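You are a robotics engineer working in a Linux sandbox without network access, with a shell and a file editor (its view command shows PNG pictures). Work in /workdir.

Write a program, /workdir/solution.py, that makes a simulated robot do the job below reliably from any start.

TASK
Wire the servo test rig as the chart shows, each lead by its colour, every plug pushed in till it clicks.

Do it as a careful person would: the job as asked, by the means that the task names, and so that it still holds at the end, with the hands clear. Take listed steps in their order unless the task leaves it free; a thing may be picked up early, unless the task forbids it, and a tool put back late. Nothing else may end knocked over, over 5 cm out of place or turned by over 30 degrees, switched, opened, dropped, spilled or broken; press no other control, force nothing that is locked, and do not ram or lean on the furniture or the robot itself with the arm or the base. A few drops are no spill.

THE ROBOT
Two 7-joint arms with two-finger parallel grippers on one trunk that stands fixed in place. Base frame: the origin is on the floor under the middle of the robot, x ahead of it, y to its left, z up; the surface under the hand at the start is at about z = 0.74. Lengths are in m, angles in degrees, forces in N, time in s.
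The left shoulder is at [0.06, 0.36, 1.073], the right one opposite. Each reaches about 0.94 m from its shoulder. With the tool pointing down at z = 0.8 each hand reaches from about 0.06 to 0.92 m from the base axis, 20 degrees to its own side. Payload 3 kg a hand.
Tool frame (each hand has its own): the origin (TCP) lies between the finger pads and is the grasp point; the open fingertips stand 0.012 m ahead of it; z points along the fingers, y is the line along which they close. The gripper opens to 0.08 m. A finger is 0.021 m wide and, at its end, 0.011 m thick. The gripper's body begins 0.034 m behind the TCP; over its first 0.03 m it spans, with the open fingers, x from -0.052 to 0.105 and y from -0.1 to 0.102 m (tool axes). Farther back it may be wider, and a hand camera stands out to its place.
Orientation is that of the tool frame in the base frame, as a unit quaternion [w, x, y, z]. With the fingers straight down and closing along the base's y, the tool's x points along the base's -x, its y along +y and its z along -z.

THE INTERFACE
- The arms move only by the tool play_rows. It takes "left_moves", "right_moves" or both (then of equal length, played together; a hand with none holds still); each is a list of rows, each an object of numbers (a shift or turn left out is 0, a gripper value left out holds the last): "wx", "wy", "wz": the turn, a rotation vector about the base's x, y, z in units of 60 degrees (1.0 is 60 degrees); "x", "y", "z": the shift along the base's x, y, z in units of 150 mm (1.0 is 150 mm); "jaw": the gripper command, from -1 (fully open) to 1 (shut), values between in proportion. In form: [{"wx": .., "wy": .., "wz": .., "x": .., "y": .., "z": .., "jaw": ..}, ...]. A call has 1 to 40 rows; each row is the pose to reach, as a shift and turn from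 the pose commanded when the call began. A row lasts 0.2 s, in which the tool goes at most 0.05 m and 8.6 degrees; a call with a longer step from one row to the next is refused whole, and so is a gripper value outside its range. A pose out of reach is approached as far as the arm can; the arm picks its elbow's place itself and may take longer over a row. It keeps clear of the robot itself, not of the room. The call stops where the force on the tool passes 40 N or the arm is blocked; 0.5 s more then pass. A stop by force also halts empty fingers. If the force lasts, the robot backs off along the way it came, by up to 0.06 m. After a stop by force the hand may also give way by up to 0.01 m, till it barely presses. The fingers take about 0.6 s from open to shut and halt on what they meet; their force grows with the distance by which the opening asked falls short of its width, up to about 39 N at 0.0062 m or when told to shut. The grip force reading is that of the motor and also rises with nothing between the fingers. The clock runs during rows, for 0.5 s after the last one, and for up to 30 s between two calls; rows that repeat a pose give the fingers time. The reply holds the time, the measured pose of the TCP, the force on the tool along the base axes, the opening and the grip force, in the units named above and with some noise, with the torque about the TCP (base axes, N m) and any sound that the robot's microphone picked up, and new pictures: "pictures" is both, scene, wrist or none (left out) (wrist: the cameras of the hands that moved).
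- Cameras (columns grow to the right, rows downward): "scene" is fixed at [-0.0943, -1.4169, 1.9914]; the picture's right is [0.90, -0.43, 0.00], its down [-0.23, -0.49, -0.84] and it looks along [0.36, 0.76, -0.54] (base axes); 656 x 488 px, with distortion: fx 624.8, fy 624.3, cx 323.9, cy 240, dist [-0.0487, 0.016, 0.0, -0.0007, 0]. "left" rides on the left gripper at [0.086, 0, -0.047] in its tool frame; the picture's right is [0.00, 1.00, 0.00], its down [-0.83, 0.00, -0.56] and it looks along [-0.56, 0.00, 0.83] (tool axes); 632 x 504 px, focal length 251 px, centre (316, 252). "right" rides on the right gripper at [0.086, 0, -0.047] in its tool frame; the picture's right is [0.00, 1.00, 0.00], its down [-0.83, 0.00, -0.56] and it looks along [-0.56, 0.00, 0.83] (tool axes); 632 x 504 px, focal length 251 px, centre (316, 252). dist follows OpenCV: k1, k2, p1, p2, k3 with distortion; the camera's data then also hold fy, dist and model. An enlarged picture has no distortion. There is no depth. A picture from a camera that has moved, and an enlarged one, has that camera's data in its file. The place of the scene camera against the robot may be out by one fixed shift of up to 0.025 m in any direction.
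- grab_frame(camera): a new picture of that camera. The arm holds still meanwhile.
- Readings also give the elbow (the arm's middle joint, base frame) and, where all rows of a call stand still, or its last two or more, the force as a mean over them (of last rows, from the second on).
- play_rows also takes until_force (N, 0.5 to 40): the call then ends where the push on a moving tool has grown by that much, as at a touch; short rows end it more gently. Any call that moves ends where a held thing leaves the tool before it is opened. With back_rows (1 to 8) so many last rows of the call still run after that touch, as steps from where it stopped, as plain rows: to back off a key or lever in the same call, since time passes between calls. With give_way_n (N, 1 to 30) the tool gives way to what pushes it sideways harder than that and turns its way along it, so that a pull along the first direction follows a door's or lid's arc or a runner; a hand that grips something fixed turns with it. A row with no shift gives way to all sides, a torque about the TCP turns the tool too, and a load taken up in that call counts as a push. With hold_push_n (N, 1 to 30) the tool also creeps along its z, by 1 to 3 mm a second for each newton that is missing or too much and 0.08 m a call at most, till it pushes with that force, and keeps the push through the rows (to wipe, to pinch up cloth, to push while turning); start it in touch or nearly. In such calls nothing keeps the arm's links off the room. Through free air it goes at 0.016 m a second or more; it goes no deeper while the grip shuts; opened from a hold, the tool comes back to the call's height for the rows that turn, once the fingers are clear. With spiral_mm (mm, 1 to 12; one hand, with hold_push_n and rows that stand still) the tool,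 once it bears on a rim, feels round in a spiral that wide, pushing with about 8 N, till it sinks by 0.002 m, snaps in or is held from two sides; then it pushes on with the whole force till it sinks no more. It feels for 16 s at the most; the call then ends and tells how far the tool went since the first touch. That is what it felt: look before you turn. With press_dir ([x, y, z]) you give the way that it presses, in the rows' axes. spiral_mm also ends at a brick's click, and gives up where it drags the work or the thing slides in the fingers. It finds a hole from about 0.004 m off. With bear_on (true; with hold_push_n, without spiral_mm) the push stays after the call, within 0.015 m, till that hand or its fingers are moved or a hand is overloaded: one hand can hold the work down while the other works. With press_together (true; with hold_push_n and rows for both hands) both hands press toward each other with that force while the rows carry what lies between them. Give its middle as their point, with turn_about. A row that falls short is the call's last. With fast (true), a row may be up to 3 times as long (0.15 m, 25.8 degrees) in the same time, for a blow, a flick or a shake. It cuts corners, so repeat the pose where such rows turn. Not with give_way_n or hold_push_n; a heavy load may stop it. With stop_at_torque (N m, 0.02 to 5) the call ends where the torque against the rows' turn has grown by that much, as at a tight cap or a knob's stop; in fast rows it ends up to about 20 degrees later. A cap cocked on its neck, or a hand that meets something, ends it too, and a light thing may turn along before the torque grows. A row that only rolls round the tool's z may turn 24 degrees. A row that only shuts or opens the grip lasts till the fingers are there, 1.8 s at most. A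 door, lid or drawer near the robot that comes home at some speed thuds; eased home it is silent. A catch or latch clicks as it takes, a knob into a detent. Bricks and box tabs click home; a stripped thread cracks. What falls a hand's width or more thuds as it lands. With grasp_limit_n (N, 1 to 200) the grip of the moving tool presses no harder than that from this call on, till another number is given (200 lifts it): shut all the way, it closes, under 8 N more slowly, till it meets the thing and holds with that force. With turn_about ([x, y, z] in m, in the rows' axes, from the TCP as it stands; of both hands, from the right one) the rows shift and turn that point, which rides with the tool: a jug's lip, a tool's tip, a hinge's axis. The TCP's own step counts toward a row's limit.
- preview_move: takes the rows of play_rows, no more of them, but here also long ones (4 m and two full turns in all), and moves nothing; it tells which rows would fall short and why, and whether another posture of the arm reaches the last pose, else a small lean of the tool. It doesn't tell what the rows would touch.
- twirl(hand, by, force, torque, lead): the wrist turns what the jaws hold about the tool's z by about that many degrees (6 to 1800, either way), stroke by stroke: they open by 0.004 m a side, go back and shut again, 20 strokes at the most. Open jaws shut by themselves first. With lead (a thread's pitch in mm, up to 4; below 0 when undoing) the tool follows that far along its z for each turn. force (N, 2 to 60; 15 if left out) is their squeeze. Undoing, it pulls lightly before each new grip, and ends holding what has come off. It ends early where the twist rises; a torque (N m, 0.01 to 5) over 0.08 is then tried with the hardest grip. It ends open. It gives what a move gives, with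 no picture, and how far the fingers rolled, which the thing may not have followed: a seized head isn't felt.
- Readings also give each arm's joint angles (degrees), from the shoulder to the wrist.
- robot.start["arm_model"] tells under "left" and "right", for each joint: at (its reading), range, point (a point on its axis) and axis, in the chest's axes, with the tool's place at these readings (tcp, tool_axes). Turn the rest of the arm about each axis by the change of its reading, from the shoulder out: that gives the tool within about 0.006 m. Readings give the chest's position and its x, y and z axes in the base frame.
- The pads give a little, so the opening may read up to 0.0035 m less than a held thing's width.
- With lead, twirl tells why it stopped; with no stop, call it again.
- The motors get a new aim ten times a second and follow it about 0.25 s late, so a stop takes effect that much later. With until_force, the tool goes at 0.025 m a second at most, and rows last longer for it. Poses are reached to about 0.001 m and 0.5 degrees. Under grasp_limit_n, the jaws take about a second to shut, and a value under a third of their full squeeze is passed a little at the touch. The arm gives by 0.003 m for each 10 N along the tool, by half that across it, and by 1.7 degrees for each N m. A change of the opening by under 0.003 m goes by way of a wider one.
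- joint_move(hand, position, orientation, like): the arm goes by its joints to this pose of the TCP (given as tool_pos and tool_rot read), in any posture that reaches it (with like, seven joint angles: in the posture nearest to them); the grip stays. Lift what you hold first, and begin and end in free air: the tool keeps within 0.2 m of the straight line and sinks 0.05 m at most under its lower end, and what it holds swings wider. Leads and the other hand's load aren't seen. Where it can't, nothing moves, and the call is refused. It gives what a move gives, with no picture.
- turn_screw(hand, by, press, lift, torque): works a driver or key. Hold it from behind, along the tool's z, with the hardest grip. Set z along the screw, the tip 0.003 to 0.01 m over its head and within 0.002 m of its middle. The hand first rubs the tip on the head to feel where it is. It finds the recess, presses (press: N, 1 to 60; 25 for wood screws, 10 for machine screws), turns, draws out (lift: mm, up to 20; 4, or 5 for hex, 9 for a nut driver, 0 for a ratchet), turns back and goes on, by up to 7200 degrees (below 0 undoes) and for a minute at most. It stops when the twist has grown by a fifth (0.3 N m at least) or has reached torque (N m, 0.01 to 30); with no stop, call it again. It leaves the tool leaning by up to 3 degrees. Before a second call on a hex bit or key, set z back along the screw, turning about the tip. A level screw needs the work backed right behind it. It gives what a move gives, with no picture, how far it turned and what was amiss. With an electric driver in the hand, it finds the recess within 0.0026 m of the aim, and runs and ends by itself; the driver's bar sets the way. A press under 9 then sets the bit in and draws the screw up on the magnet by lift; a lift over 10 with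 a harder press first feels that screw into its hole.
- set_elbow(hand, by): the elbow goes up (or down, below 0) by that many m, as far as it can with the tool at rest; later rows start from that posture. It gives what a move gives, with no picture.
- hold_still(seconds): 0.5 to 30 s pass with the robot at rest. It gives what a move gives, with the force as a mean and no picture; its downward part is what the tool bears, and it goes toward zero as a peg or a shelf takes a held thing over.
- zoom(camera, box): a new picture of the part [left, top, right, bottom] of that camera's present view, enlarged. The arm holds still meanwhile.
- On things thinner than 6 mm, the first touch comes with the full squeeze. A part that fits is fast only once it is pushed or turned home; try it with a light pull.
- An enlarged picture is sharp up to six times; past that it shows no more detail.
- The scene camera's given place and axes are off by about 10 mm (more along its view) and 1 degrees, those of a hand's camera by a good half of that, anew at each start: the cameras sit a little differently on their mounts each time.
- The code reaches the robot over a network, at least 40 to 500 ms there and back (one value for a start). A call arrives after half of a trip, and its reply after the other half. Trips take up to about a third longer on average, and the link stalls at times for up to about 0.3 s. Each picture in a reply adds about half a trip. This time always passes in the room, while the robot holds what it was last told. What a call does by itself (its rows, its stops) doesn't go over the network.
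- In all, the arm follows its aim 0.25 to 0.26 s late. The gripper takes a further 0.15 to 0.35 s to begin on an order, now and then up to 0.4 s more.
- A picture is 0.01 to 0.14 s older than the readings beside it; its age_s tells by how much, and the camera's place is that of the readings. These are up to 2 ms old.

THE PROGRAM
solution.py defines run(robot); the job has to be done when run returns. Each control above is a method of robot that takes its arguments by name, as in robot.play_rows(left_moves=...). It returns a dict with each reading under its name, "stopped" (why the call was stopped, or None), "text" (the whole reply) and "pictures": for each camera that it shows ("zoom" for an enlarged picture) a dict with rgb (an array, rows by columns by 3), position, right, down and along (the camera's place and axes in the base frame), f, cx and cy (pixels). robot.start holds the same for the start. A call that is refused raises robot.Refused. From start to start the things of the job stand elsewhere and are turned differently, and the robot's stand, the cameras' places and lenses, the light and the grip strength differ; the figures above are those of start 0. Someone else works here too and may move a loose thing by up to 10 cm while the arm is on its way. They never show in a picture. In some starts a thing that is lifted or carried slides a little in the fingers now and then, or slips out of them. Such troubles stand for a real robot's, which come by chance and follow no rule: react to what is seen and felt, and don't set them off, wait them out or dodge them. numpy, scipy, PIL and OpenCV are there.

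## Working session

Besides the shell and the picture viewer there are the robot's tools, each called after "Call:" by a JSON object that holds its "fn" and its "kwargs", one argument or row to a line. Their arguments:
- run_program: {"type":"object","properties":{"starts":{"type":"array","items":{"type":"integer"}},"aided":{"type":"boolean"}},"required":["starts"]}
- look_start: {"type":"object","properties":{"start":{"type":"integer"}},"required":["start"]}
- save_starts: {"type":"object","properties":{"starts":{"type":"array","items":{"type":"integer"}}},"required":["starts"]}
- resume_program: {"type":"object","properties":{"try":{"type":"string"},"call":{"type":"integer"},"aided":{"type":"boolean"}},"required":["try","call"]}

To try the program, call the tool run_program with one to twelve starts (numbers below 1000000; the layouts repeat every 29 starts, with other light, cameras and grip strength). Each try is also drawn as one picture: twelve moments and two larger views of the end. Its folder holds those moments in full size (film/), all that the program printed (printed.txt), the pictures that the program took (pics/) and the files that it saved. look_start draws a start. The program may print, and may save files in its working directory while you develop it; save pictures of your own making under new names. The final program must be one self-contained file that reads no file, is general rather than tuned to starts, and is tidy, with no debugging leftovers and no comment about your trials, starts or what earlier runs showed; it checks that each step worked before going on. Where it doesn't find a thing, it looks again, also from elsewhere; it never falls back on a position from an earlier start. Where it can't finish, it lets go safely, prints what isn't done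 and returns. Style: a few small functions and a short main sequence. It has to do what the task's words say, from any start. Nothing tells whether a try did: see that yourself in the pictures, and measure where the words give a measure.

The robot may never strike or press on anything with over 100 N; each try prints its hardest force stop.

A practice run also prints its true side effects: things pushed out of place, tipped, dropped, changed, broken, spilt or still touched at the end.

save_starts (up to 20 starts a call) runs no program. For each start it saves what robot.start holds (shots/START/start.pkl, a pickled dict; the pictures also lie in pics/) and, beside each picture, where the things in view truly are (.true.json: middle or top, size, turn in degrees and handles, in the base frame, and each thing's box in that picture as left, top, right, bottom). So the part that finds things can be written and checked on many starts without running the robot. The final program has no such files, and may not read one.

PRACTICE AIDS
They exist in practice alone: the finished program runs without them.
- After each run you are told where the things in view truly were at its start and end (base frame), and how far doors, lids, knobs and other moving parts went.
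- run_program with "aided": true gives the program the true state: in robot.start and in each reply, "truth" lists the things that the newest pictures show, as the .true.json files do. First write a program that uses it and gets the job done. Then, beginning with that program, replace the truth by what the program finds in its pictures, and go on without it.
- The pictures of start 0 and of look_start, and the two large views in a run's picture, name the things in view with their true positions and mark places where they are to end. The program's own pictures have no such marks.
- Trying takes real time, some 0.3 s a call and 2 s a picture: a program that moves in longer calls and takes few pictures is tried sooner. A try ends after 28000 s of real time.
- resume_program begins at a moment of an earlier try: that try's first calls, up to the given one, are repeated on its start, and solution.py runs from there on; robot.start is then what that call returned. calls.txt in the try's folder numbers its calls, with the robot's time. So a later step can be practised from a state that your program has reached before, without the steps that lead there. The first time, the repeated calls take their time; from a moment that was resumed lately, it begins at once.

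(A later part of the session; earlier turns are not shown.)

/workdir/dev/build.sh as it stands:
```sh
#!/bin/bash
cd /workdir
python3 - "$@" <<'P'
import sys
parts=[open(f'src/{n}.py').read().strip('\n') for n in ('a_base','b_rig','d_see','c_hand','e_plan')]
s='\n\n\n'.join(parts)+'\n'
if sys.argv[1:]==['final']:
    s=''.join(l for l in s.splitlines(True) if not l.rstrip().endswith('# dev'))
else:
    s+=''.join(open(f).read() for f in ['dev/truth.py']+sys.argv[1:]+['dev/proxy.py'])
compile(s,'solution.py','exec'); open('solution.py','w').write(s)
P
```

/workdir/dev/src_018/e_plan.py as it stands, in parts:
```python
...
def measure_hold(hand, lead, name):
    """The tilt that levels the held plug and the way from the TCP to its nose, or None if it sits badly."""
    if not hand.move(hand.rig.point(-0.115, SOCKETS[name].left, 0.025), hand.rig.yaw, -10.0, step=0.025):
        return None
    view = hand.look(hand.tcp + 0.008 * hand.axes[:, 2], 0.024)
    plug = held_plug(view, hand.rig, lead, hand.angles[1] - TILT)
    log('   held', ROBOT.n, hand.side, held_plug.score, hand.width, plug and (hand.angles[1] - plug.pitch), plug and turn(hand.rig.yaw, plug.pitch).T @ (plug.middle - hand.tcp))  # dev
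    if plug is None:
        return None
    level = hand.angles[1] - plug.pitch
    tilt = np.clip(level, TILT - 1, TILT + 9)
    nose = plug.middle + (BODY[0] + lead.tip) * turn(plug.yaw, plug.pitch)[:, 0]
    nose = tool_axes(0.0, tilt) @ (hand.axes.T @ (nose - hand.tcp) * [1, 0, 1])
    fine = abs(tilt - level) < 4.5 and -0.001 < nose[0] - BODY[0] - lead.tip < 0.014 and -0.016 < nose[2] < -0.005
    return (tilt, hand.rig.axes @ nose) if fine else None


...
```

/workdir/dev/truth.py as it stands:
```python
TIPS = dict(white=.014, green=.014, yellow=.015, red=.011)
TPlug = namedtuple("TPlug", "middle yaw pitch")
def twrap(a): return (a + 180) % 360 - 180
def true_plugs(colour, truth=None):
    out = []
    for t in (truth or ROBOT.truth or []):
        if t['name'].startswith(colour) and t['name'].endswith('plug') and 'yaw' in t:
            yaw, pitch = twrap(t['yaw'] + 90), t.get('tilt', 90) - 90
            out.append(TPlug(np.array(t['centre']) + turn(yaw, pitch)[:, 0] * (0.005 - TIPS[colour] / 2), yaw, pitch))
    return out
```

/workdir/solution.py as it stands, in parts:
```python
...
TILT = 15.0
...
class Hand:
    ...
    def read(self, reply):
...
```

View /workdir/pics/m.png

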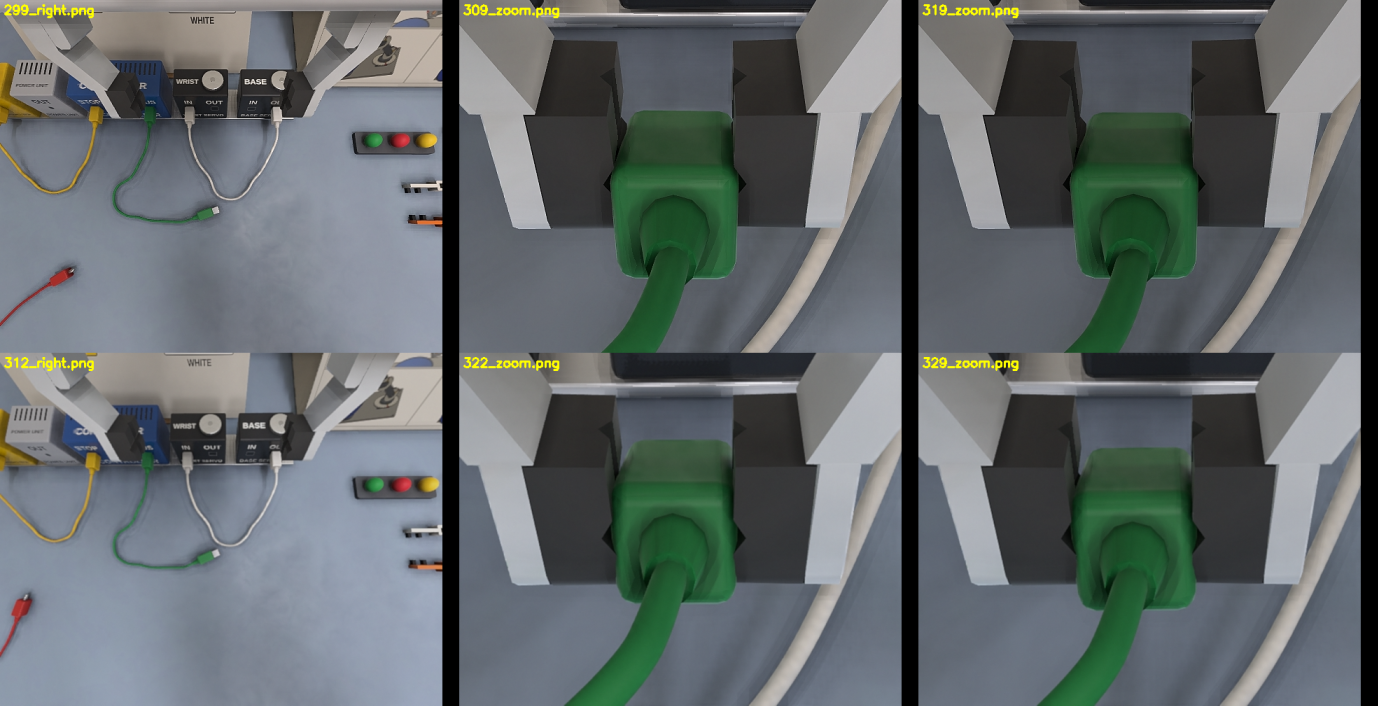

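```bash
cd /workdir && dev/build.sh final; wc solution.py; cat solution.py | sed -n 1,420p
```

```text
  782  4692 37527 solution.py
"""Wire the servo test rig as its chart shows, each plug pushed in till it clicks.

The leads are first laid out clear of the rig, since a springy lead shoves its loose plug against the
modules when the other plug is carried to its socket. Lengths are in m, angles in degrees, forces in N.
"""
from collections import namedtuple
from contextlib import suppress

import cv2
import numpy as np
from scipy.optimize import least_squares
from scipy.spatial.transform import Rotation

UP = np.array([0.0, 0.0, 1.0])
CAMERA_AT = np.array([0.086, 0.0, -0.047])
CAMERA_AXES = np.array([[0, 1, 0], [-0.8268, 0, -0.5625], [-0.5625, 0, 0.8268]]).T
TILT = 15.0

# A socket: its place to the left of POWER, half width and half height, corner radius, its panel's brightness.
Socket = namedtuple("Socket", "left half corner panel")
SOCKETS = {
    "emergency stop OUT": Socket(0.220, (0.0023, 0.0023), 0.0023, 0.9),
    "power unit OUT": Socket(0.130, (0.0033, 0.0033), 0.0033, 1.0),
    "controller STOP": Socket(0.048, (0.0023, 0.0023), 0.0023, 0.35),
    "controller POWER": Socket(0.0, (0.0033, 0.0033), 0.0033, 0.35),
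    "controller BUS": Socket(-0.048, (0.0065, 0.0045), 0.0, 0.35),
    "wrist servo IN": Socket(-0.118, (0.0065, 0.0045), 0.0, 0.05),
    "wrist servo OUT": Socket(-0.162, (0.0065, 0.0045), 0.0, 0.05),
    "base servo IN": Socket(-0.228, (0.0065, 0.0045), 0.0, 0.05),
    "base servo OUT": Socket(-0.272, (0.0065, 0.0045), 0.0, 0.05),
}
SOCKET_HEIGHT = 0.042

# The chart: a lead's sockets, the length of its plugs' tips, its side of the rig and its tone against the bench.
Lead = namedtuple("Lead", "colour first second tip side hue darkest")
YELLOW = Lead("yellow", "controller STOP", "emergency stop OUT", 0.015, 1, (1.5, 0.48), -2.5)
WHITE = Lead("white", "wrist servo IN", "base servo OUT", 0.014, -1, (0.3, 0.03), -0.6)
GREEN = Lead("green", "controller BUS", "base servo IN", 0.014, -1, (-0.07, 0.6), -2.0)
RED = Lead("red", "controller POWER", "power unit OUT", 0.011, 1, (1.2, -0.45), -2.5)
LEADS = (YELLOW, WHITE, GREEN, RED)

# A plug: the middle of its body, where it points and how far its nose is raised.
Plug = namedtuple("Plug", "middle yaw pitch")
BODY = np.array([0.0135, 0.008, 0.0075])


def between_sockets(lead):
    return (SOCKETS[lead.first].left + SOCKETS[lead.second].left) / 2


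def wrap(angle):
    return (angle + 180) % 360 - 180


def turn(yaw, tilt=0.0, roll=0.0):
    """Axes (forward, left, up) after a turn to the left, a lift of the nose and a roll."""
    return Rotation.from_euler("ZYX", [yaw, -tilt, roll], degrees=True).as_matrix()


def tool_axes(yaw, tilt=TILT, roll=0.0):
    """The tool's axes with the fingers down and leaning forward by tilt, the camera behind them."""
    return turn(yaw, 0.0, roll) @ turn(0.0, tilt) @ np.diag([-1.0, 1.0, -1.0])


def grid(origin, rows, columns, size, step):
    """Points on a plane round origin, as a picture of half sizes `size` whose axes are rows and columns."""
    a, b = (np.arange(-round(s / step), round(s / step) + 1) * step for s in size)
    return origin + a[:, None, None] * rows + b[None, :, None] * columns


class View:
    """A hand camera's picture, with the pose of the tool it was taken at and the error of the mount."""

    def __init__(self, picture, tcp, mount, bench_tone=None):
        axes = np.stack([picture[k] for k in ("right", "down", "along")], 1)
        self.tool = Rotation.from_matrix(axes @ CAMERA_AXES.T).as_matrix()
        self.tcp, self.rgb, self.f = np.array(tcp), picture["rgb"].astype(np.float32), picture["f"]
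        self.centre, self.bench_tone = np.array([picture["cx"], picture["cy"]]) - 0.5, bench_tone
        self.set_mount(mount)

    def set_mount(self, mount):
        self.eye = self.tcp + self.tool @ (CAMERA_AT + mount[:3])
        self.axes = self.tool @ Rotation.from_rotvec(mount[3:]).as_matrix() @ CAMERA_AXES

    def project(self, points):
        local = (points - self.eye) @ self.axes
        return self.f * local[..., :2] / np.maximum(local[..., 2:], 1e-3) + self.centre

    def on_plane(self, pixels, point, normal):
        rays = np.c_[(pixels - self.centre) / self.f, np.ones(len(pixels))] @ self.axes.T
        return self.eye + rays * ((point - self.eye) @ normal / (rays @ normal))[:, None]

    def sample(self, points, image=None):
        """The picture's colours at these points, NaN outside it."""
        return cv2.remap(self.rgb if image is None else image, self.project(points).astype(np.float32), None,
                         cv2.INTER_LINEAR, borderMode=cv2.BORDER_CONSTANT, borderValue=(np.nan,) * 3)


class Rig:
    """Where the rig stands: the POWER socket and the turn of the front panels."""

    def __init__(self, pose):
        self.pose, self.origin, self.yaw = np.array(pose), np.array(pose[:3]), pose[3]
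        self.axes, self.bench = turn(pose[3]), pose[2] - SOCKET_HEIGHT
        self.ahead = self.axes[:, 0]

    def point(self, ahead, left, up=0.0):
        return self.origin + self.axes @ [ahead, left, up]

    def local(self, points):
        return (points - self.origin) @ self.axes

    def socket(self, name):
        return self.point(0.0, SOCKETS[name].left)


def spot_rig(view, bench=0.74):
    """A rough place of the rig from the foot of the blue controller, or None."""
    points = grid(np.array([0.72, 0.05, bench + 0.004]), np.eye(3)[0], np.eye(3)[1], (0.22, 0.45), 0.001)
    top = view.sample(points)
    red, green, blue = np.moveaxis(np.nan_to_num(top / np.nanmedian(top[:200], (0, 1))), 2, 0)
    mask = ((red < 0.6 * blue) & (green < 0.8 * blue) & (blue > 0.25)).astype(np.uint8)
    _, labels, stats, _ = cv2.connectedComponentsWithStats(cv2.morphologyEx(mask, cv2.MORPH_CLOSE, np.ones((5, 5))))
    for label in 1 + np.argsort(-stats[1:, cv2.CC_STAT_AREA])[:3]:
        blob = points[labels == label]
        front = np.percentile(blob[:, 0], 1)
        foot = blob[blob[:, 0] < front + 0.01, 1]
        if len(blob) > 3000 and 0.13 < np.ptp(foot) < 0.175:
            return Rig([front, (foot.min() + foot.max()) / 2, bench + SOCKET_HEIGHT, 0.0])
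    return None


def match_socket(view, rig, name, reach, step=0.00025):
    """The pixel where the socket shows within reach of its expected place, or None."""
    socket, middle = SOCKETS[name], rig.socket(name)
    size = np.array(socket.half[::-1]) + 0.0035
    off = np.abs(grid(np.zeros(2), np.eye(2)[1], np.eye(2)[0], size, step)) - socket.half + socket.corner
    outside = np.linalg.norm(np.maximum(off, 0), axis=2) + np.minimum(off.max(2), 0) - socket.corner
    drawn = np.interp(outside, np.array([-0.5, 0.5, 2.3, 3.3]) * step, [0, 1, 1, socket.panel]).astype(np.float32)
    pixel = np.linalg.norm(middle - view.eye) / view.f / step
    slant = max((middle - view.eye) @ rig.axes[:, 0] / np.linalg.norm(middle - view.eye), 0.3)
    drawn = cv2.GaussianBlur(drawn, (0, 0), 0.7 * pixel, sigmaY=0.7 * pixel / slant)
    seen = view.sample(grid(middle, UP, rig.axes[:, 1], size + reach, step)).mean(2)
    if np.isnan(seen).any():
        return None
    score = cv2.matchTemplate(seen, drawn, cv2.TM_CCOEFF_NORMED)
    i, j = np.unravel_index(score[1:-1, 1:-1].argmax(), np.subtract(score.shape, 2))
    peak = score[i:i + 3, j:j + 3]
    if peak[1, 1] < max(0.6, peak.max()):
        return None
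    fine = [(a - c) / (2 * (a - 2 * b + c)) for a, b, c in (peak[:, 1], peak[1])]
    up, left = (np.array([i, j]) + 1 + fine - np.subtract(score.shape, 1) / 2) * step
    return view.project(rig.point(0.0, socket.left + left, up))


def fit_rig(views, rig):
    """The rig's pose and the camera's mount error that best explain the sockets in all views, or None."""
    fit, unit = np.r_[rig.pose, np.zeros(6)], np.array([0.01, 0.01, 0.01, 1.0] + [0.005] * 3 + [0.01] * 3)
    start = fit.copy()

    def misses(guess, found):
        for view in views:
            view.set_mount(guess[4:])
        rig = Rig(guess[:4])
        off = [(v.project(rig.socket(name)) - pixel) * np.linalg.norm(rig.socket(name) - v.eye) / v.f
               for v, name, pixel in found]
        return np.r_[np.ravel(off) / 0.00015, 0.3 * (guess - start) / unit]

    for reach, scale in ((0.014, 10.0), (0.006, 3.0), (0.002, 1.0)):
        misses(fit, [])
        found = [(v, name, match_socket(v, Rig(fit[:4]), name, reach)) for v in views for name in SOCKETS]
        found = [item for item in found if item[2] is not None]
        fit = least_squares(misses, fit, args=(found,), x_scale=unit, loss="cauchy", f_scale=scale).x
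    good = np.linalg.norm(misses(fit, found)[:-10].reshape(-1, 2), axis=1) < 4
    return (Rig(fit[:4]), fit[4:]) if good.sum() >= 3.5 * len(views) else None


def tones(rgb):
    """Warmth, greenness and brightness; shading leaves the first two alone, and blown-out white counts as warm."""
    red, green, blue = np.moveaxis(np.log(rgb + 8), -1, 0)
    glare = np.clip((rgb.min(-1) - 205) / 40, 0, 1)
    return np.stack([red - blue + 0.13 * glare, green - (red + blue) / 2, (red + green + blue) / 3], -1)


def bench_tone(view, rig):
    middle = rig.point(-0.15, rig.local(view.eye)[1], -SOCKET_HEIGHT)
    return np.nanmedian(tones(view.sample(grid(middle, *rig.axes.T[:2], (0.1, 0.25), 0.004))), (0, 1))


def colour_map(view, lead):
    """For each pixel, from 0 to 1, how surely it has the lead's colour."""
    tone, size = tones(cv2.GaussianBlur(view.rgb, (0, 0), 0.7)) - view.bench_tone, np.linalg.norm(lead.hue)
    along, across = tone[..., :2] @ lead.hue / size, tone[..., :2] @ [-lead.hue[1], lead.hue[0]] / size
    fits = (np.abs(across) < 0.07 + 0.3 * along) & (along < 1.6 * size) & (tone[..., 2] > lead.darkest)
    return (np.clip((along / size - 0.2) / 0.3, 0, 1) * fits).astype(np.float32)


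def plug_parts(lead):
    """Corner points of a plug's body, boot, first bit of cable and tip, in its own axes."""
    signs = np.array([[x, y, z] for x in (-1, 1) for y in (-1, 1) for z in (-1, 1)])
    ring = np.array([[0, np.cos(a), np.sin(a)] for a in np.arange(8) * np.pi / 4])
    body = np.vstack([signs * (BODY - 0.002 + bulge) for bulge in np.r_[0.002 * np.eye(3), 0.0014 * (1 - np.eye(3))]])
    boot, cable = (np.vstack([ring * r - [BODY[0] + x, 0, 0] for x, r in ends])
                   for ends in (((0, 0.0044), (0.01, 0.0029)), ((0.01, 0.002), (0.02, 0.002))))
    return body, boot, cable, signs * [lead.tip / 2, 0.0065, 0.0045] + [BODY[0] + lead.tip / 2, 0, 0]


class Outline:
    """Compares a plug's silhouette with a colour map round a point. The last of the parts may show any colour."""

    def __init__(self, view, colours, parts, point, radius):
        points = grid(point, *view.axes.T[:2], (radius, radius), radius / 32)
        seen = view.sample(points, colours)
        self.pixels, self.seen = view.project(points)[np.isfinite(seen)], seen[np.isfinite(seen)]
        self.view, self.parts, self.soft = view, parts, radius / 20
        self.scale = view.f / ((point - view.eye) @ view.axes[:, 2])

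    def outside(self, plug):
        """For each part, how far every sample lies outside its silhouette, in m."""
        distances = []
        for part in self.parts:
            corners = self.view.project(plug.middle + part @ turn(plug.yaw, plug.pitch).T)
            hull = corners[cv2.convexHull(corners.astype(np.float32), returnPoints=False).ravel()]
            normals = (np.roll(hull, -1, 0) - hull)[:, ::-1] * [1, -1]
            normals /= np.linalg.norm(normals, axis=1, keepdims=True) + 1e-9
            distances.append((normals @ self.pixels.T - np.sum(hull * normals, 1)[:, None]).max(0) / self.scale)
        return np.array(distances)

    def misses(self, plug):
        cover = np.clip(0.5 - self.outside(plug) / self.soft, 0, 1)
        drawn = cover[:-1].max(0)
        return drawn - self.seen * (1 - cover[-1] * (1 - drawn))

    def cost(self, plug):
        return np.sum(self.misses(plug) ** 2)

    def fit(self, pose, start, spread):
        """The best plug among all pose(values), the values being held loosely to their start."""
        best = least_squares(lambda steps: np.r_[self.misses(pose(start + steps * spread)), steps],
                             np.zeros(len(start)), method="lm", xtol=1e-3, ftol=1e-4, max_nfev=120)
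        return pose(start + best.x * spread)

    def score(self, plug):
        """Near 1 where the body and the boot have the colour and what lies round the body has not."""
        away = self.outside(plug)
        around = (away.min(0) > 0.0015) & (away[0] < 0.005)
        *filled, spill = (self.seen[part].sum() / max(part.sum(), 3) for part in (*(away[:-1][:2] < -0.0008), around))
        return min(filled) - spill


def fit_lying(outline, rig, middle, yaw):
    return outline.fit(lambda v: Plug(np.r_[v[:2], rig.bench + BODY[2]], wrap(v[2]), 0.0),
                       np.r_[middle[:2], yaw], [0.01, 0.01, 30])


def loose_plugs(view, rig, lead):
    """The lead's plugs that lie on the bench in a picture from above, the surest first."""
    middle = rig.point(-0.25, rig.local(view.eye)[1], BODY[2] - SOCKET_HEIGHT)
    points, colours, found = grid(middle, *rig.axes.T[:2], (0.24, 0.4), 0.001), colour_map(view, lead), []
    top = np.nan_to_num(view.sample(points, colours))
    blobs = cv2.GaussianBlur(top, (0, 0), 5) - cv2.GaussianBlur(top, (0, 0), 20)
    for _ in range(8):
        i, j = np.unravel_index(blobs.argmax(), blobs.shape)
        if blobs[i, j] < 0.4:
            break
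        cv2.circle(blobs, (int(j), int(i)), 15, 0, -1)
        outline = Outline(view, colours, plug_parts(lead), points[i, j], 0.045)
        yaw = min(range(0, 360, 20), key=lambda yaw: outline.cost(Plug(points[i, j], yaw, 0.0)))
        plug = min((fit_lying(outline, rig, points[i, j], yaw + flip) for flip in (0, 180)), key=outline.cost)
        ends = rig.local(plug.middle + np.outer([BODY[0] + lead.tip, -BODY[0] - 0.01], turn(plug.yaw)[:, 0]))
        new = all(np.linalg.norm(plug.middle - old.middle) > 0.012 for _, old in found)
        if new and ends[:, 0].max() < 0.006 and abs(ends[0, 1]) < 0.52:
            found.append((outline.score(plug), plug))
    return [plug for score, plug in sorted(found, key=lambda item: -item[0]) if score > 0.74]


def lying_plug(view, rig, lead, plug):
    """The plug's pose from a close picture, or None if it is no longer there."""
    colours = colour_map(view, lead)
    for radius in (0.05, 0.034):
        outline = Outline(view, colours, plug_parts(lead), plug.middle, radius)
        plug = fit_lying(outline, rig, plug.middle, plug.yaw)
    return plug if outline.score(plug) > 0.72 else None


def held_plug(view, rig, lead, pitch):
    """The plug between the fingers, whose pads hide a little of its sides, or None. Expected at this pitch."""
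    def pose(values):
        return Plug(view.tcp + turn(rig.yaw, pitch) @ values[:3], rig.yaw, values[3])

    start, (body, _, _, tip) = np.array([0.0045, 0.0, -0.008, pitch]), plug_parts(lead)
    colours = colour_map(view, lead)
    for kind, size in ((cv2.MORPH_CLOSE, 0.0008), (cv2.MORPH_OPEN, 0.0065)):
        colours = cv2.morphologyEx(colours, kind, np.ones((3, round(size * view.f / 0.08) | 1)))
    outline = Outline(view, colours, (body * [1, 0.97, 1], tip), pose(start).middle, 0.022)
    plug = outline.fit(pose, start, [0.002, 0.002, 0.003, 5])
    return plug if outline.score(plug) > 0.6 else None


def socket_gap(view, rig, lead, name):
    """How far the lead's plug stands out of a socket, or None. Only what shows against the bench is used."""
    def pose(values):
        return Plug(rig.point(-BODY[0] - values[0], SOCKETS[name].left + values[1]), rig.yaw, 0.0)

    body, boot, _, tip = plug_parts(lead)
    outline = Outline(view, colour_map(view, lead), (body, boot, tip), pose([0.014, 0.0]).middle, 0.03)
    clear = rig.local(view.on_plane(outline.pixels, rig.bench * UP, UP))[:, 0] < -0.008
    outline.pixels, outline.seen = outline.pixels[clear], outline.seen[clear]
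    gap = min(np.arange(0, lead.tip, 0.002), key=lambda gap: outline.cost(pose([gap, 0.0])))
    plug = outline.fit(pose, np.array([gap, 0.0]), [0.01, 0.001])
    gap = -rig.local(plug.middle)[0] - BODY[0]
    return gap if outline.score(plug) > 0.6 and gap < lead.tip else None


def cable_points(view, rig, lead, plug):
    """Points and headings along the cable on the bench, from the plug's boot on as far as it can be followed."""
    colours, yaw = cv2.GaussianBlur(colour_map(view, lead), (0, 0), 1), plug.yaw
    point = plug.middle - 0.024 * turn(yaw)[:, 0] - 0.004 * UP
    for _ in range(28):
        yaws = yaw + np.arange(-40, 41, 4)
        ways = np.array([-turn(yaw)[:, 0] for yaw in yaws])
        rays = point + ways[:, None] * np.linspace(0.003, 0.012, 7)[:, None]
        seen = np.nan_to_num(view.sample(rays, colours)).mean(1)
        if seen.max() < 0.4:
            return
        yaw = np.average(yaws, weights=seen > 0.9 * seen.max())
        point = point - 0.008 * turn(yaw)[:, 0]
        yield point, wrap(yaw)


def stretches(view, lead, pixel):
    """The unbroken stretches of a lead in a picture with pixels of this size, each as a widened mask."""
    def disc(size):
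        return cv2.getStructuringElement(cv2.MORPH_ELLIPSE, (round(size / pixel) | 1,) * 2)

    mask = cv2.morphologyEx((colour_map(view, lead) > 0.5).astype(np.uint8), cv2.MORPH_OPEN, disc(0.002))
    _, labels, stats, _ = cv2.connectedComponentsWithStats(mask)
    large = 1 + np.flatnonzero(stats[1:, cv2.CC_STAT_AREA] * pixel ** 2 > 0.0002)
    return [cv2.dilate((labels == label).astype(np.uint8), disc(0.004)) > 0 for label in large]


def linked_end(view, lead, plugs):
    """If the lead runs both over and under another one, its plug on the side that lies on top; else None."""
    pixel = (view.eye - plugs[0].middle)[2] / view.f
    own = stretches(view, lead, pixel)
    for other in set(LEADS) - {lead}:
        others = stretches(view, other, pixel)
        touch = np.array([[np.any(a & b) for b in others] for a in own])
        if touch.size and touch.sum(0).max() > 1 and touch.sum(1).max() > 1:
            top = np.argwhere(own[touch.sum(1).argmax()])[:, ::-1]
            return min(plugs, key=lambda plug: np.linalg.norm(top - view.project(plug.middle), axis=1).min())
    return None


class Hand:
    """One arm with its camera. Poses are the TCP's place and the yaw, tilt and roll of tool_axes."""

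    def __init__(self, robot, side):
        self.robot, self.side, self.sign = robot, side, 1 if side == "left" else -1
        self.mount, self.rig, self.bench_tone = np.zeros(6), None, None
        self.read(robot.start)

    def read(self, reply):
        w, x, y, z = reply[self.side + "_tool_rot"]
        self.tcp, self.axes = np.array(reply[self.side + "_tool_pos"]), Rotation.from_quat([x, y, z, w]).as_matrix()
        yaw, roll, pitch = Rotation.from_matrix(self.axes * [-1, 1, -1]).as_euler("ZXY", degrees=True)
        self.angles, self.joints = np.array([yaw, -pitch, roll]), reply[self.side + "_joint angles"]
        self.force, self.width = np.array(reply[self.side + "_force"]), reply[self.side + "_grip_width"]
        self.clicked = any(line.startswith("heard") and ("snap" in line or "click" in line)
                           for line in reply["text"].splitlines())
        return not reply["stopped"] and "out of reach" not in reply["text"]

    def play(self, shifts, spins=None, opening=None, **options):
        """Play rows given in m and degrees; False if they were cut short."""
        spins = np.zeros_like(shifts) if spins is None else spins
        jaw = {} if opening is None else {"jaw": float(1 - opening / 0.04)}
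        rows = [dict(zip(("x", "y", "z", "wx", "wy", "wz"), row.tolist()), **jaw)
                for row in np.c_[np.divide(shifts, 0.15), np.divide(spins, 60)]]
        return self.read(self.robot.play_rows(**{self.side + "_moves": rows}, **options))

    def shift(self, by, step=0.02, **options):
        count = int(np.clip(np.ceil(np.linalg.norm(by) / step), 1, 40))
        return self.play(np.linspace(0, 1, count + 1)[1:, None] * by, **options)

    def holds_plug(self):
        return 0.013 < self.width < 0.0165

    def grip(self, opening):
        self.play(np.zeros((1, 3)), opening=opening)

    def move(self, to, yaw=None, tilt=None, roll=0.0, step=0.04, **options):
        """Go straight to a pose; a yaw or tilt left out stays."""
        way = np.array(to) - self.tcp
        change = np.array([0.0 if new is None else new - old for old, new in zip(self.angles, (yaw, tilt, roll))])
        count = np.clip(np.ceil(max(np.linalg.norm(way) / step, np.linalg.norm(change) / 7)), 1, 39)
        parts = np.r_[np.linspace(0, 1, int(count) + 1)[1:], 1]
        spins = [Rotation.from_matrix(tool_axes(*self.angles + part * change) @ self.axes.T).as_rotvec(degrees=True)
                 for part in parts]
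        return self.play(parts[:, None] * way, spins, **options)

    def settle(self, to, yaw, tilt):
        """Move, then work off what the arm falls short by."""
        for _ in range(4):
            if not self.move(to, yaw, tilt, step=0.01):
                return False
            if np.linalg.norm(to - self.tcp) < 0.0006:
                break
        return True

    def look(self, at=None, radius=None):
        """A picture; with `at`, an enlarged one of what lies within radius of that point."""
        if at is None:
            picture = self.robot.grab_frame(camera=self.side)["pictures"][self.side]
        else:
            lens = self.robot.start["pictures"][self.side]
            whole = View(lens, self.tcp, self.mount)
            whole.tool = self.axes
            whole.set_mount(self.mount)
            size = np.array(lens["rgb"].shape[1::-1])
            depth = (at - whole.eye) @ whole.axes[:, 2]
```

```bash
cd /workdir && sed -n 420,800p solution.py
```

```text
            depth = (at - whole.eye) @ whole.axes[:, 2]
            half = size / 2 * np.clip(2 * whole.f * radius / depth / size[1], 1 / 6, 0.95)
            middle = np.clip(whole.project(at), half, size - half)
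            box = np.r_[middle - half, middle + half].round().astype(int).tolist()
            picture = self.robot.zoom(camera=self.side, box=box)["pictures"]["zoom"]
        return View(picture, self.tcp, self.mount, self.bench_tone)

    def face(self, point, distance, yaw, tilt, roll=0.0, **options):
        """Put the camera at this distance from a point, looking at it."""
        axes = tool_axes(yaw, tilt, roll)
        return self.move(point - axes @ (distance * CAMERA_AXES[:, 2] + CAMERA_AT), yaw, tilt, roll, **options)

    def rise(self, height):
        if self.tcp[2] < height:
            self.shift((height - self.tcp[2]) * UP)

    def raise_elbow(self):
        """Undo the sideways drift of the elbow, which would run the joints into their ends. Only in free air."""
        if abs(self.joints[2]) > 20:
            x, y, z, w = Rotation.from_matrix(self.axes).as_quat().tolist()
            with suppress(self.robot.Refused):
                self.read(self.robot.joint_move(hand=self.side, position=self.tcp.tolist(), orientation=[w, x, y, z],
                                                like=[15, 28, 0, 90, 0, 86, 15]))

    def go_home(self):
        self.rise(0.9)
        self.move([0.52, 0.36 * self.sign, 1.05], 0.0, 0.0)
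        self.raise_elbow()


class Arms:
    """Both hands: one works while the other waits at home."""

    def __init__(self, robot):
        self.busy, self.idle = Hand(robot, "left"), Hand(robot, "right")

    def nearest(self, *points):
        """The hand that reaches all these points best."""
        busy, idle = (max(np.hypot(x - 0.06, y - 0.36 * hand.sign) for x, y, _ in points)
                      for hand in (self.busy, self.idle))
        if idle < busy - 0.04:
            self.busy.go_home()
            self.busy, self.idle = self.idle, self.busy
        return self.busy


def calibrate(hand, known):
    """Find the rig, the camera's mount error and the bench's tone; True if the views agree."""
    for across in (0.1, 0.0, 0.2):
        hand.face(np.array([0.74, across * hand.sign, 0.76]), 0.32, 0.0, 0.0, opening=0.08)
        overview = hand.look()
        rig = spot_rig(overview) or known
        if rig is None:
            continue
        middle, views = rig.point(0.0, 0.05 if hand.sign > 0 else -0.12), []
        for pose in ((0.22, 0, 0, 0), (0.19, -30, 15, 0), (0.17, -10, 22, 20), (0.15, 0, 32, 0),
                     (0.17, 10, 22, -20), (0.19, 30, 15, 0)):
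            hand.face(middle, *pose)
            views.append(hand.look())
        fit = fit_rig(views, rig)
        if fit is not None:
            hand.rig, hand.mount = fit
            hand.bench_tone = bench_tone(overview, hand.rig)
            return True
    return False


def survey(arms, ahead, left):
    """A picture of the bench round a place before the rig, from above."""
    point = arms.busy.rig.point(ahead, left, -SOCKET_HEIGHT)
    hand = arms.nearest(point)
    hand.rise(0.87)
    hand.face(point, 0.33, hand.rig.yaw, -25.0, opening=0.08)
    hand.raise_elbow()
    return hand.look()


def find_plugs(arms, lead, count):
    """The lead's plugs that lie on the bench, looked for from further places while some are missing."""
    found = []
    for ahead, outward in ((-0.12, 0.17), (-0.12, 0.02), (-0.22, 0.25), (-0.27, 0.1)):
        seen = loose_plugs(survey(arms, ahead, outward * lead.side), arms.busy.rig, lead)
        found += [new for new in seen if all(np.linalg.norm(new.middle - old.middle) > 0.015 for old in found)]
        if len(found) >= count:
            break
    return found[:count]


def unseated(arms, lead):
    """The lead's sockets without a plug fully in, each with how far one stands out or None if it is empty."""
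    names, left = (lead.first, lead.second), between_sockets(lead)
    hand = arms.nearest(arms.busy.rig.point(0.0, left))
    hand.rise(0.87)
    hand.move(hand.rig.point(-0.025, left, 0.17), hand.rig.yaw, -3.0)
    view = hand.look(hand.rig.point(-0.03, left), 0.105)
    gaps = {name: socket_gap(view, hand.rig, lead, name) for name in names}
    return {name: gap for name, gap in gaps.items() if gap is None or gap > 0.003}


def has_room(hand, tcp, yaw):
    """Whether the wrist can turn that far and the hand, down on the bench, stays clear of the rig."""
    outline = np.array([[0.039, 0.045, 0], [0.039, -0.045, 0], [0.02, 0.102, 0], [0.02, -0.102, 0], [-0.11, 0, 0]])
    return -120 < yaw * hand.sign < 100 and hand.rig.local(tcp + outline @ turn(yaw).T)[:, 0].max() < -0.003


def plan_grip(hand, plug, flip=0):
    """The TCP's place and yaw for a grip on the plug from behind (with flip 180, from in front), or None."""
    facing = wrap(plug.yaw - flip)
    for back, skew in ((0.0035, 0), (0.0035, 7), (0.0035, 14), (0.007, 7), (0.007, 17)):
        tcp = plug.middle - back * turn(facing)[:, 0] + 0.0093 * UP
        yaw = facing - np.clip(facing - hand.rig.yaw, -skew, skew)
        if has_room(hand, tcp, yaw):
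            return tcp, yaw
    return None


def grasp(hand, tcp, yaw):
    """Come down on a plug and close; a cable caught with it is left by gripping a little higher."""
    if not hand.move(tcp + 0.025 * UP, yaw, TILT):
        return False
    hand.move(tcp, yaw, TILT, until_force=6)
    hand.grip(0.0)
    if hand.width > 0.0165:
        hand.grip(0.03)
        hand.shift(0.004 * UP)
        hand.grip(0.0)
    return hand.holds_plug()


def look_closely(hand, lead, plug, flip=0):
    """Where there is room, hover over the plug and look again: its pose, or None if it has gone."""
    for _ in range(3):
        grip = plan_grip(hand, plug, flip)
        if grip is None:
            break
        if not hand.move(grip[0] + turn(grip[1]) @ [-0.02, 0, 0.07], grip[1], TILT, opening=0.034):
            return None
        before, plug = plug, lying_plug(hand.look(plug.middle, 0.05), hand.rig, lead, plug)
        if plug is None or np.linalg.norm(plug.middle - before.middle) < 0.01 and abs(wrap(plug.yaw - before.yaw)) < 20:
            break
    return plug


def pick(hand, tcp, yaw):
    return grasp(hand, tcp, yaw) and hand.shift(0.028 * UP, step=0.01) and hand.holds_plug()


def let_go(hand):
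    hand.grip(0.03)
    hand.shift(0.05 * UP - 0.008 * hand.rig.ahead, step=0.012)


def lower(hand):
    if hand.holds_plug():
        hand.shift((hand.rig.bench + 0.018 - hand.tcp[2]) * UP, until_force=5)


def put_down(hand, spot, yaw):
    """Carry the held plug to a spot, first away from the rig, and lower it onto the bench."""
    start, height = hand.tcp, hand.rig.bench + 0.045
    aside = [min(spot[0], start[0]), start[1] + (spot[1] - start[1]) / 4, max(start[2], height)]
    carried = (hand.move(aside, hand.angles[0] + (yaw - hand.angles[0]) / 3, TILT, until_force=6)
               and hand.move([*spot[:2], height], yaw, TILT, step=0.02))
    lower(hand)
    return carried and hand.holds_plug()


def drag_by_cable(arms, lead, plug, spot):
    """Draw a plug from where the hand has no room for it to a spot, by its cable."""
    view = survey(arms, -0.12, arms.busy.rig.local(plug.middle)[1])
    hand = arms.busy
    for point, heading in list(cable_points(view, hand.rig, lead, plug))[1:]:
        yaw = wrap(2 * heading) / 2
        tcp, yaw = np.r_[point[:2], hand.rig.bench + 0.019], yaw - np.clip(yaw, -30, 30)
        if has_room(hand, tcp, yaw) and hand.move(tcp + 0.07 * UP, yaw, TILT, opening=0.028):
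            hand.move(tcp, yaw, TILT, until_force=4)
            hand.shift(-0.0045 * UP, step=0.0007, until_force=3)
            hand.grip(0.0)
            if hand.width > 0.0005 and hand.shift(0.02 * UP - 0.02 * hand.rig.ahead):
                way = (spot - plug.middle) * [1, 1, 0] + 0.02 * hand.rig.ahead
                hand.shift(way * min(1, 0.15 / np.linalg.norm(way)), until_force=5)
                hand.shift(-0.016 * UP, until_force=5)
            let_go(hand)
            return


def move_plug(arms, lead, plug, spot, yaw):
    """Lay a plug at a spot, pointing this way; False if it only got part of the way."""
    hand = arms.nearest(plug.middle, spot)
    for flip in (0, 180):
        plug = look_closely(hand, lead, plug, flip)
        if plug is None:
            return False
        if grip := plan_grip(hand, plug, flip):
            laid = (pick(hand, grip[0] + 0.0022 * UP, grip[1])
                    and put_down(hand, spot, np.clip(wrap(yaw - flip), -95, 95)))
            let_go(hand)
            return laid
    drag_by_cable(arms, lead, plug, spot)
    return False


def move_farthest(arms, lead, point, spot, yaw):
    """Lay the plug that is farthest from a point at a spot, pointing outward by yaw."""
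    for _ in range(3):
        plugs = sorted(find_plugs(arms, lead, 2), key=lambda plug: np.linalg.norm(plug.middle - point))
        if not plugs or move_plug(arms, lead, plugs[-1], spot, arms.busy.rig.yaw + lead.side * yaw):
            return


def draw_free(hand, plug, start, end):
    """Lift the held plug till its lead hangs free, then lay the lead down stretched from start to end."""
    behind, across = plug.middle - 0.11 * turn(plug.yaw)[:, 0], hand.rig.yaw + 80 * np.sign(end[1] - start[1])
    for place, height, yaw in ((behind, 0.2, None), (behind, 0.4, None), (start, 0.4, across), (start, 0.29, across),
                               (0.45 * start + 0.55 * end, 0.21, across), (end, 0.045, across)):
        if not (hand.holds_plug() and hand.move([*place[:2], hand.rig.bench + height], yaw, TILT, step=0.015)):
            break
    lower(hand)


def unlink(arms, lead, spot):
    """If a bus lead is hooked round another, whose pull would roll its flat plugs over, lay it free across a spot."""
    for _ in range(2):
        plugs = find_plugs(arms, lead, 2)
        if len(plugs) < 2:
            return
        view = arms.busy.look(np.mean([plug.middle - 0.09 * turn(plug.yaw)[:, 0] for plug in plugs], 0), 0.13)
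        plug = linked_end(view, lead, plugs)
        if plug is None:
            return
        half = 0.135 * np.sign(plug.middle[1] - np.mean([end.middle[1] for end in plugs])) * arms.busy.rig.axes[:, 1]
        hand = arms.nearest(plug.middle, spot + half)
        plug = look_closely(hand, lead, plug)
        if grip := plug and plan_grip(hand, plug):
            if pick(hand, *grip):
                draw_free(hand, plug, spot - half, spot + half)
            let_go(hand)


def lay_out(arms, outer, inner):
    """Spread the two leads of one side of the rig: the outer one well back, the inner one before it."""
    def place(lead, ahead, outward):
        return arms.busy.rig.point(ahead, SOCKETS[lead.first].left + lead.side * outward)

    move_farthest(arms, outer, place(outer, 0.0, 10.0), place(outer, -0.29, 0.10), -60)
    move_farthest(arms, outer, place(outer, -0.29, 0.10), place(outer, -0.27, 0.36), 70)
    move_farthest(arms, inner, place(inner, 0.0, -10.0), place(inner, -0.18, 0.22), 70)


def push_home(hand):
    """Feel for the hole and push the held plug in; True if it clicked."""
    hand.play(np.zeros((10, 3)), hold_push_n=18, spiral_mm=5, press_dir=hand.rig.ahead.tolist())
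    return hand.clicked


def measure_hold(hand, lead, name):
    """The tilt that levels the held plug and the way from the TCP to its nose, or None if it sits badly."""
    if not hand.move(hand.rig.point(-0.115, SOCKETS[name].left, 0.025), hand.rig.yaw, -10.0, step=0.025):
        return None
    view = hand.look(hand.tcp + 0.008 * hand.axes[:, 2], 0.024)
    plug = held_plug(view, hand.rig, lead, hand.angles[1] - TILT)
    if plug is None:
        return None
    level = hand.angles[1] - plug.pitch
    tilt = np.clip(level, TILT - 1, TILT + 12)
    nose = plug.middle + (BODY[0] + lead.tip) * turn(plug.yaw, plug.pitch)[:, 0]
    nose = tool_axes(0.0, tilt) @ (hand.axes.T @ (nose - hand.tcp) * [1, 0, 1])
    fine = abs(tilt - level) < 4.5 and -0.001 < nose[0] - BODY[0] - lead.tip < 0.014 and -0.016 < nose[2] < -0.005
    return (tilt, hand.rig.axes @ nose) if fine else None


def plug_in(hand, lead, name):
    """Carry the held plug to its socket and push it in; True if it clicked."""
    rig = hand.rig
    hand.rise(rig.origin[2] + 0.025)
    for _ in range(3):
        hold = hand.holds_plug() and measure_hold(hand, lead, name)
        if not hold:
            return False
        tilt, touching = hold[0], rig.socket(name) - hold[1]
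        if not (hand.move(touching - 0.015 * rig.ahead, rig.yaw, tilt, step=0.015)
                and hand.settle(touching - 0.005 * rig.ahead, rig.yaw, tilt) and hand.holds_plug()):
            return False
        if push_home(hand):
            return True
        hand.shift(-0.03 * rig.ahead, step=0.005)
    return False


def push_again(arms, name, gap):
    """Take hold of a plug that stands out of its socket and push it home."""
    hand = arms.nearest(arms.busy.rig.socket(name))
    tcp = hand.rig.point(-BODY[0] - gap - 0.005, SOCKETS[name].left, 0.009)
    if hand.move(tcp + 0.07 * UP, hand.rig.yaw, TILT, opening=0.03) and grasp(hand, tcp, hand.rig.yaw):
        push_home(hand)
    let_go(hand)


def connect(arms, lead, name, plug):
    """Put a loose plug into its socket, or else lay it where the next try can take it well."""
    rig, outward = arms.busy.rig, lead.side if name == lead.second else -lead.side
    hand = arms.nearest(plug.middle, rig.socket(name))
    spot, yaw = rig.point(-0.19, between_sockets(lead)), rig.yaw + 60 * outward
    plug = look_closely(hand, lead, plug)
    if grip := plug and plan_grip(hand, plug):
        if pick(hand, *grip) and not plug_in(hand, lead, name) and hand.holds_plug():
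            put_down(hand, spot, yaw)
        let_go(hand)
    elif plug:
        move_plug(arms, lead, plug, spot, yaw)


def wire(arms, lead, undone):
    """Work on a lead till both its plugs are seen to be home, or no more can be done."""
    for _ in range(7):
        name, gap = next(iter(undone.items()))
        if gap is not None:
            push_again(arms, name, gap)
        else:
            plugs, socket = find_plugs(arms, lead, list(undone.values()).count(None)), arms.busy.rig.socket(name)
            if not plugs:
                return
            connect(arms, lead, name, min(plugs, key=lambda plug: np.linalg.norm(plug.middle - socket)))
        undone = unseated(arms, lead)
        if not undone:
            return


def wire_all(arms):
    """Wire every lead and look them all over, with one round of repairs; the result is what is still undone."""
    todo = {lead: dict.fromkeys((lead.first, lead.second)) for lead in LEADS}
    for _ in range(2):
        for lead, undone in todo.items():
            wire(arms, lead, undone)
        todo = {lead: undone for lead in LEADS[::-1] if (undone := unseated(arms, lead))}
        if not todo:
            break
    return [f"the {lead.colour} lead is not home in {' and '.join(undone)}" for lead, undone in todo.items()]


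def do_job(arms):
    arms.idle.go_home()
    for y in (0.4, -0.4):
        hand = arms.nearest([0.7, y, 0.8])
        if not calibrate(hand, arms.idle.rig):
            return ["the rig's sockets were not found, so no lead is plugged in"]
    unlink(arms, GREEN, arms.busy.rig.point(-0.28, -0.268))
    lay_out(arms, GREEN, WHITE)
    lay_out(arms, RED, YELLOW)
    return wire_all(arms)


def run(robot):
    arms = Arms(robot)
    try:
        faults = do_job(arms)
    except robot.Refused as refusal:
        faults = [f"the wiring was broken off, as the robot refused a call ({refusal})"]
        lower(arms.busy)
        arms.busy.grip(0.03)
    arms.busy.go_home()
    for fault in faults:
        print(f"Not done: {fault}.")
```

```bash
cd /workdir && grep -n "TILT + 12\|abs(tilt - level)" src/*.py && python3 - <<'E'
import re
p='src/e_plan.py'
s=open(p).read()
s=s.replace("tilt = np.clip(level, TILT - 1, TILT + 12)","tilt = np.clip(level, TILT - 1, TILT + 9)")
s=s.replace("fine = abs(tilt - level) < 4.5 and","fine = -4.5 < level - tilt < 7 and")
open(p,'w').write(s)
E
dev/build.sh final; grep -n "TILT + 9\|level - tilt" solution.py; awk 'length>120' solution.py; python3 -m pyflakes solution.py 2>&1 | head; python3 -c "import ast;ast.parse(open('solution.py').read())"; ls runs | tail -5; cp solution.py dev/final_v1.py
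```

```text
src/e_plan.py:228:    tilt = np.clip(level, TILT - 1, TILT + 12)
src/e_plan.py:231:    fine = abs(tilt - level) < 4.5 and -0.001 < nose[0] - BODY[0] - lead.tip < 0.014 and -0.016 < nose[2] < -0.005
684:    tilt = np.clip(level, TILT - 1, TILT + 9)
687:    fine = -4.5 < level - tilt < 7 and -0.001 < nose[0] - BODY[0] - lead.tip < 0.014 and -0.016 < nose[2] < -0.005
python3.13: No module named pyflakes
022_start14
022_start3
022_start4
022_start6
022_start7
```

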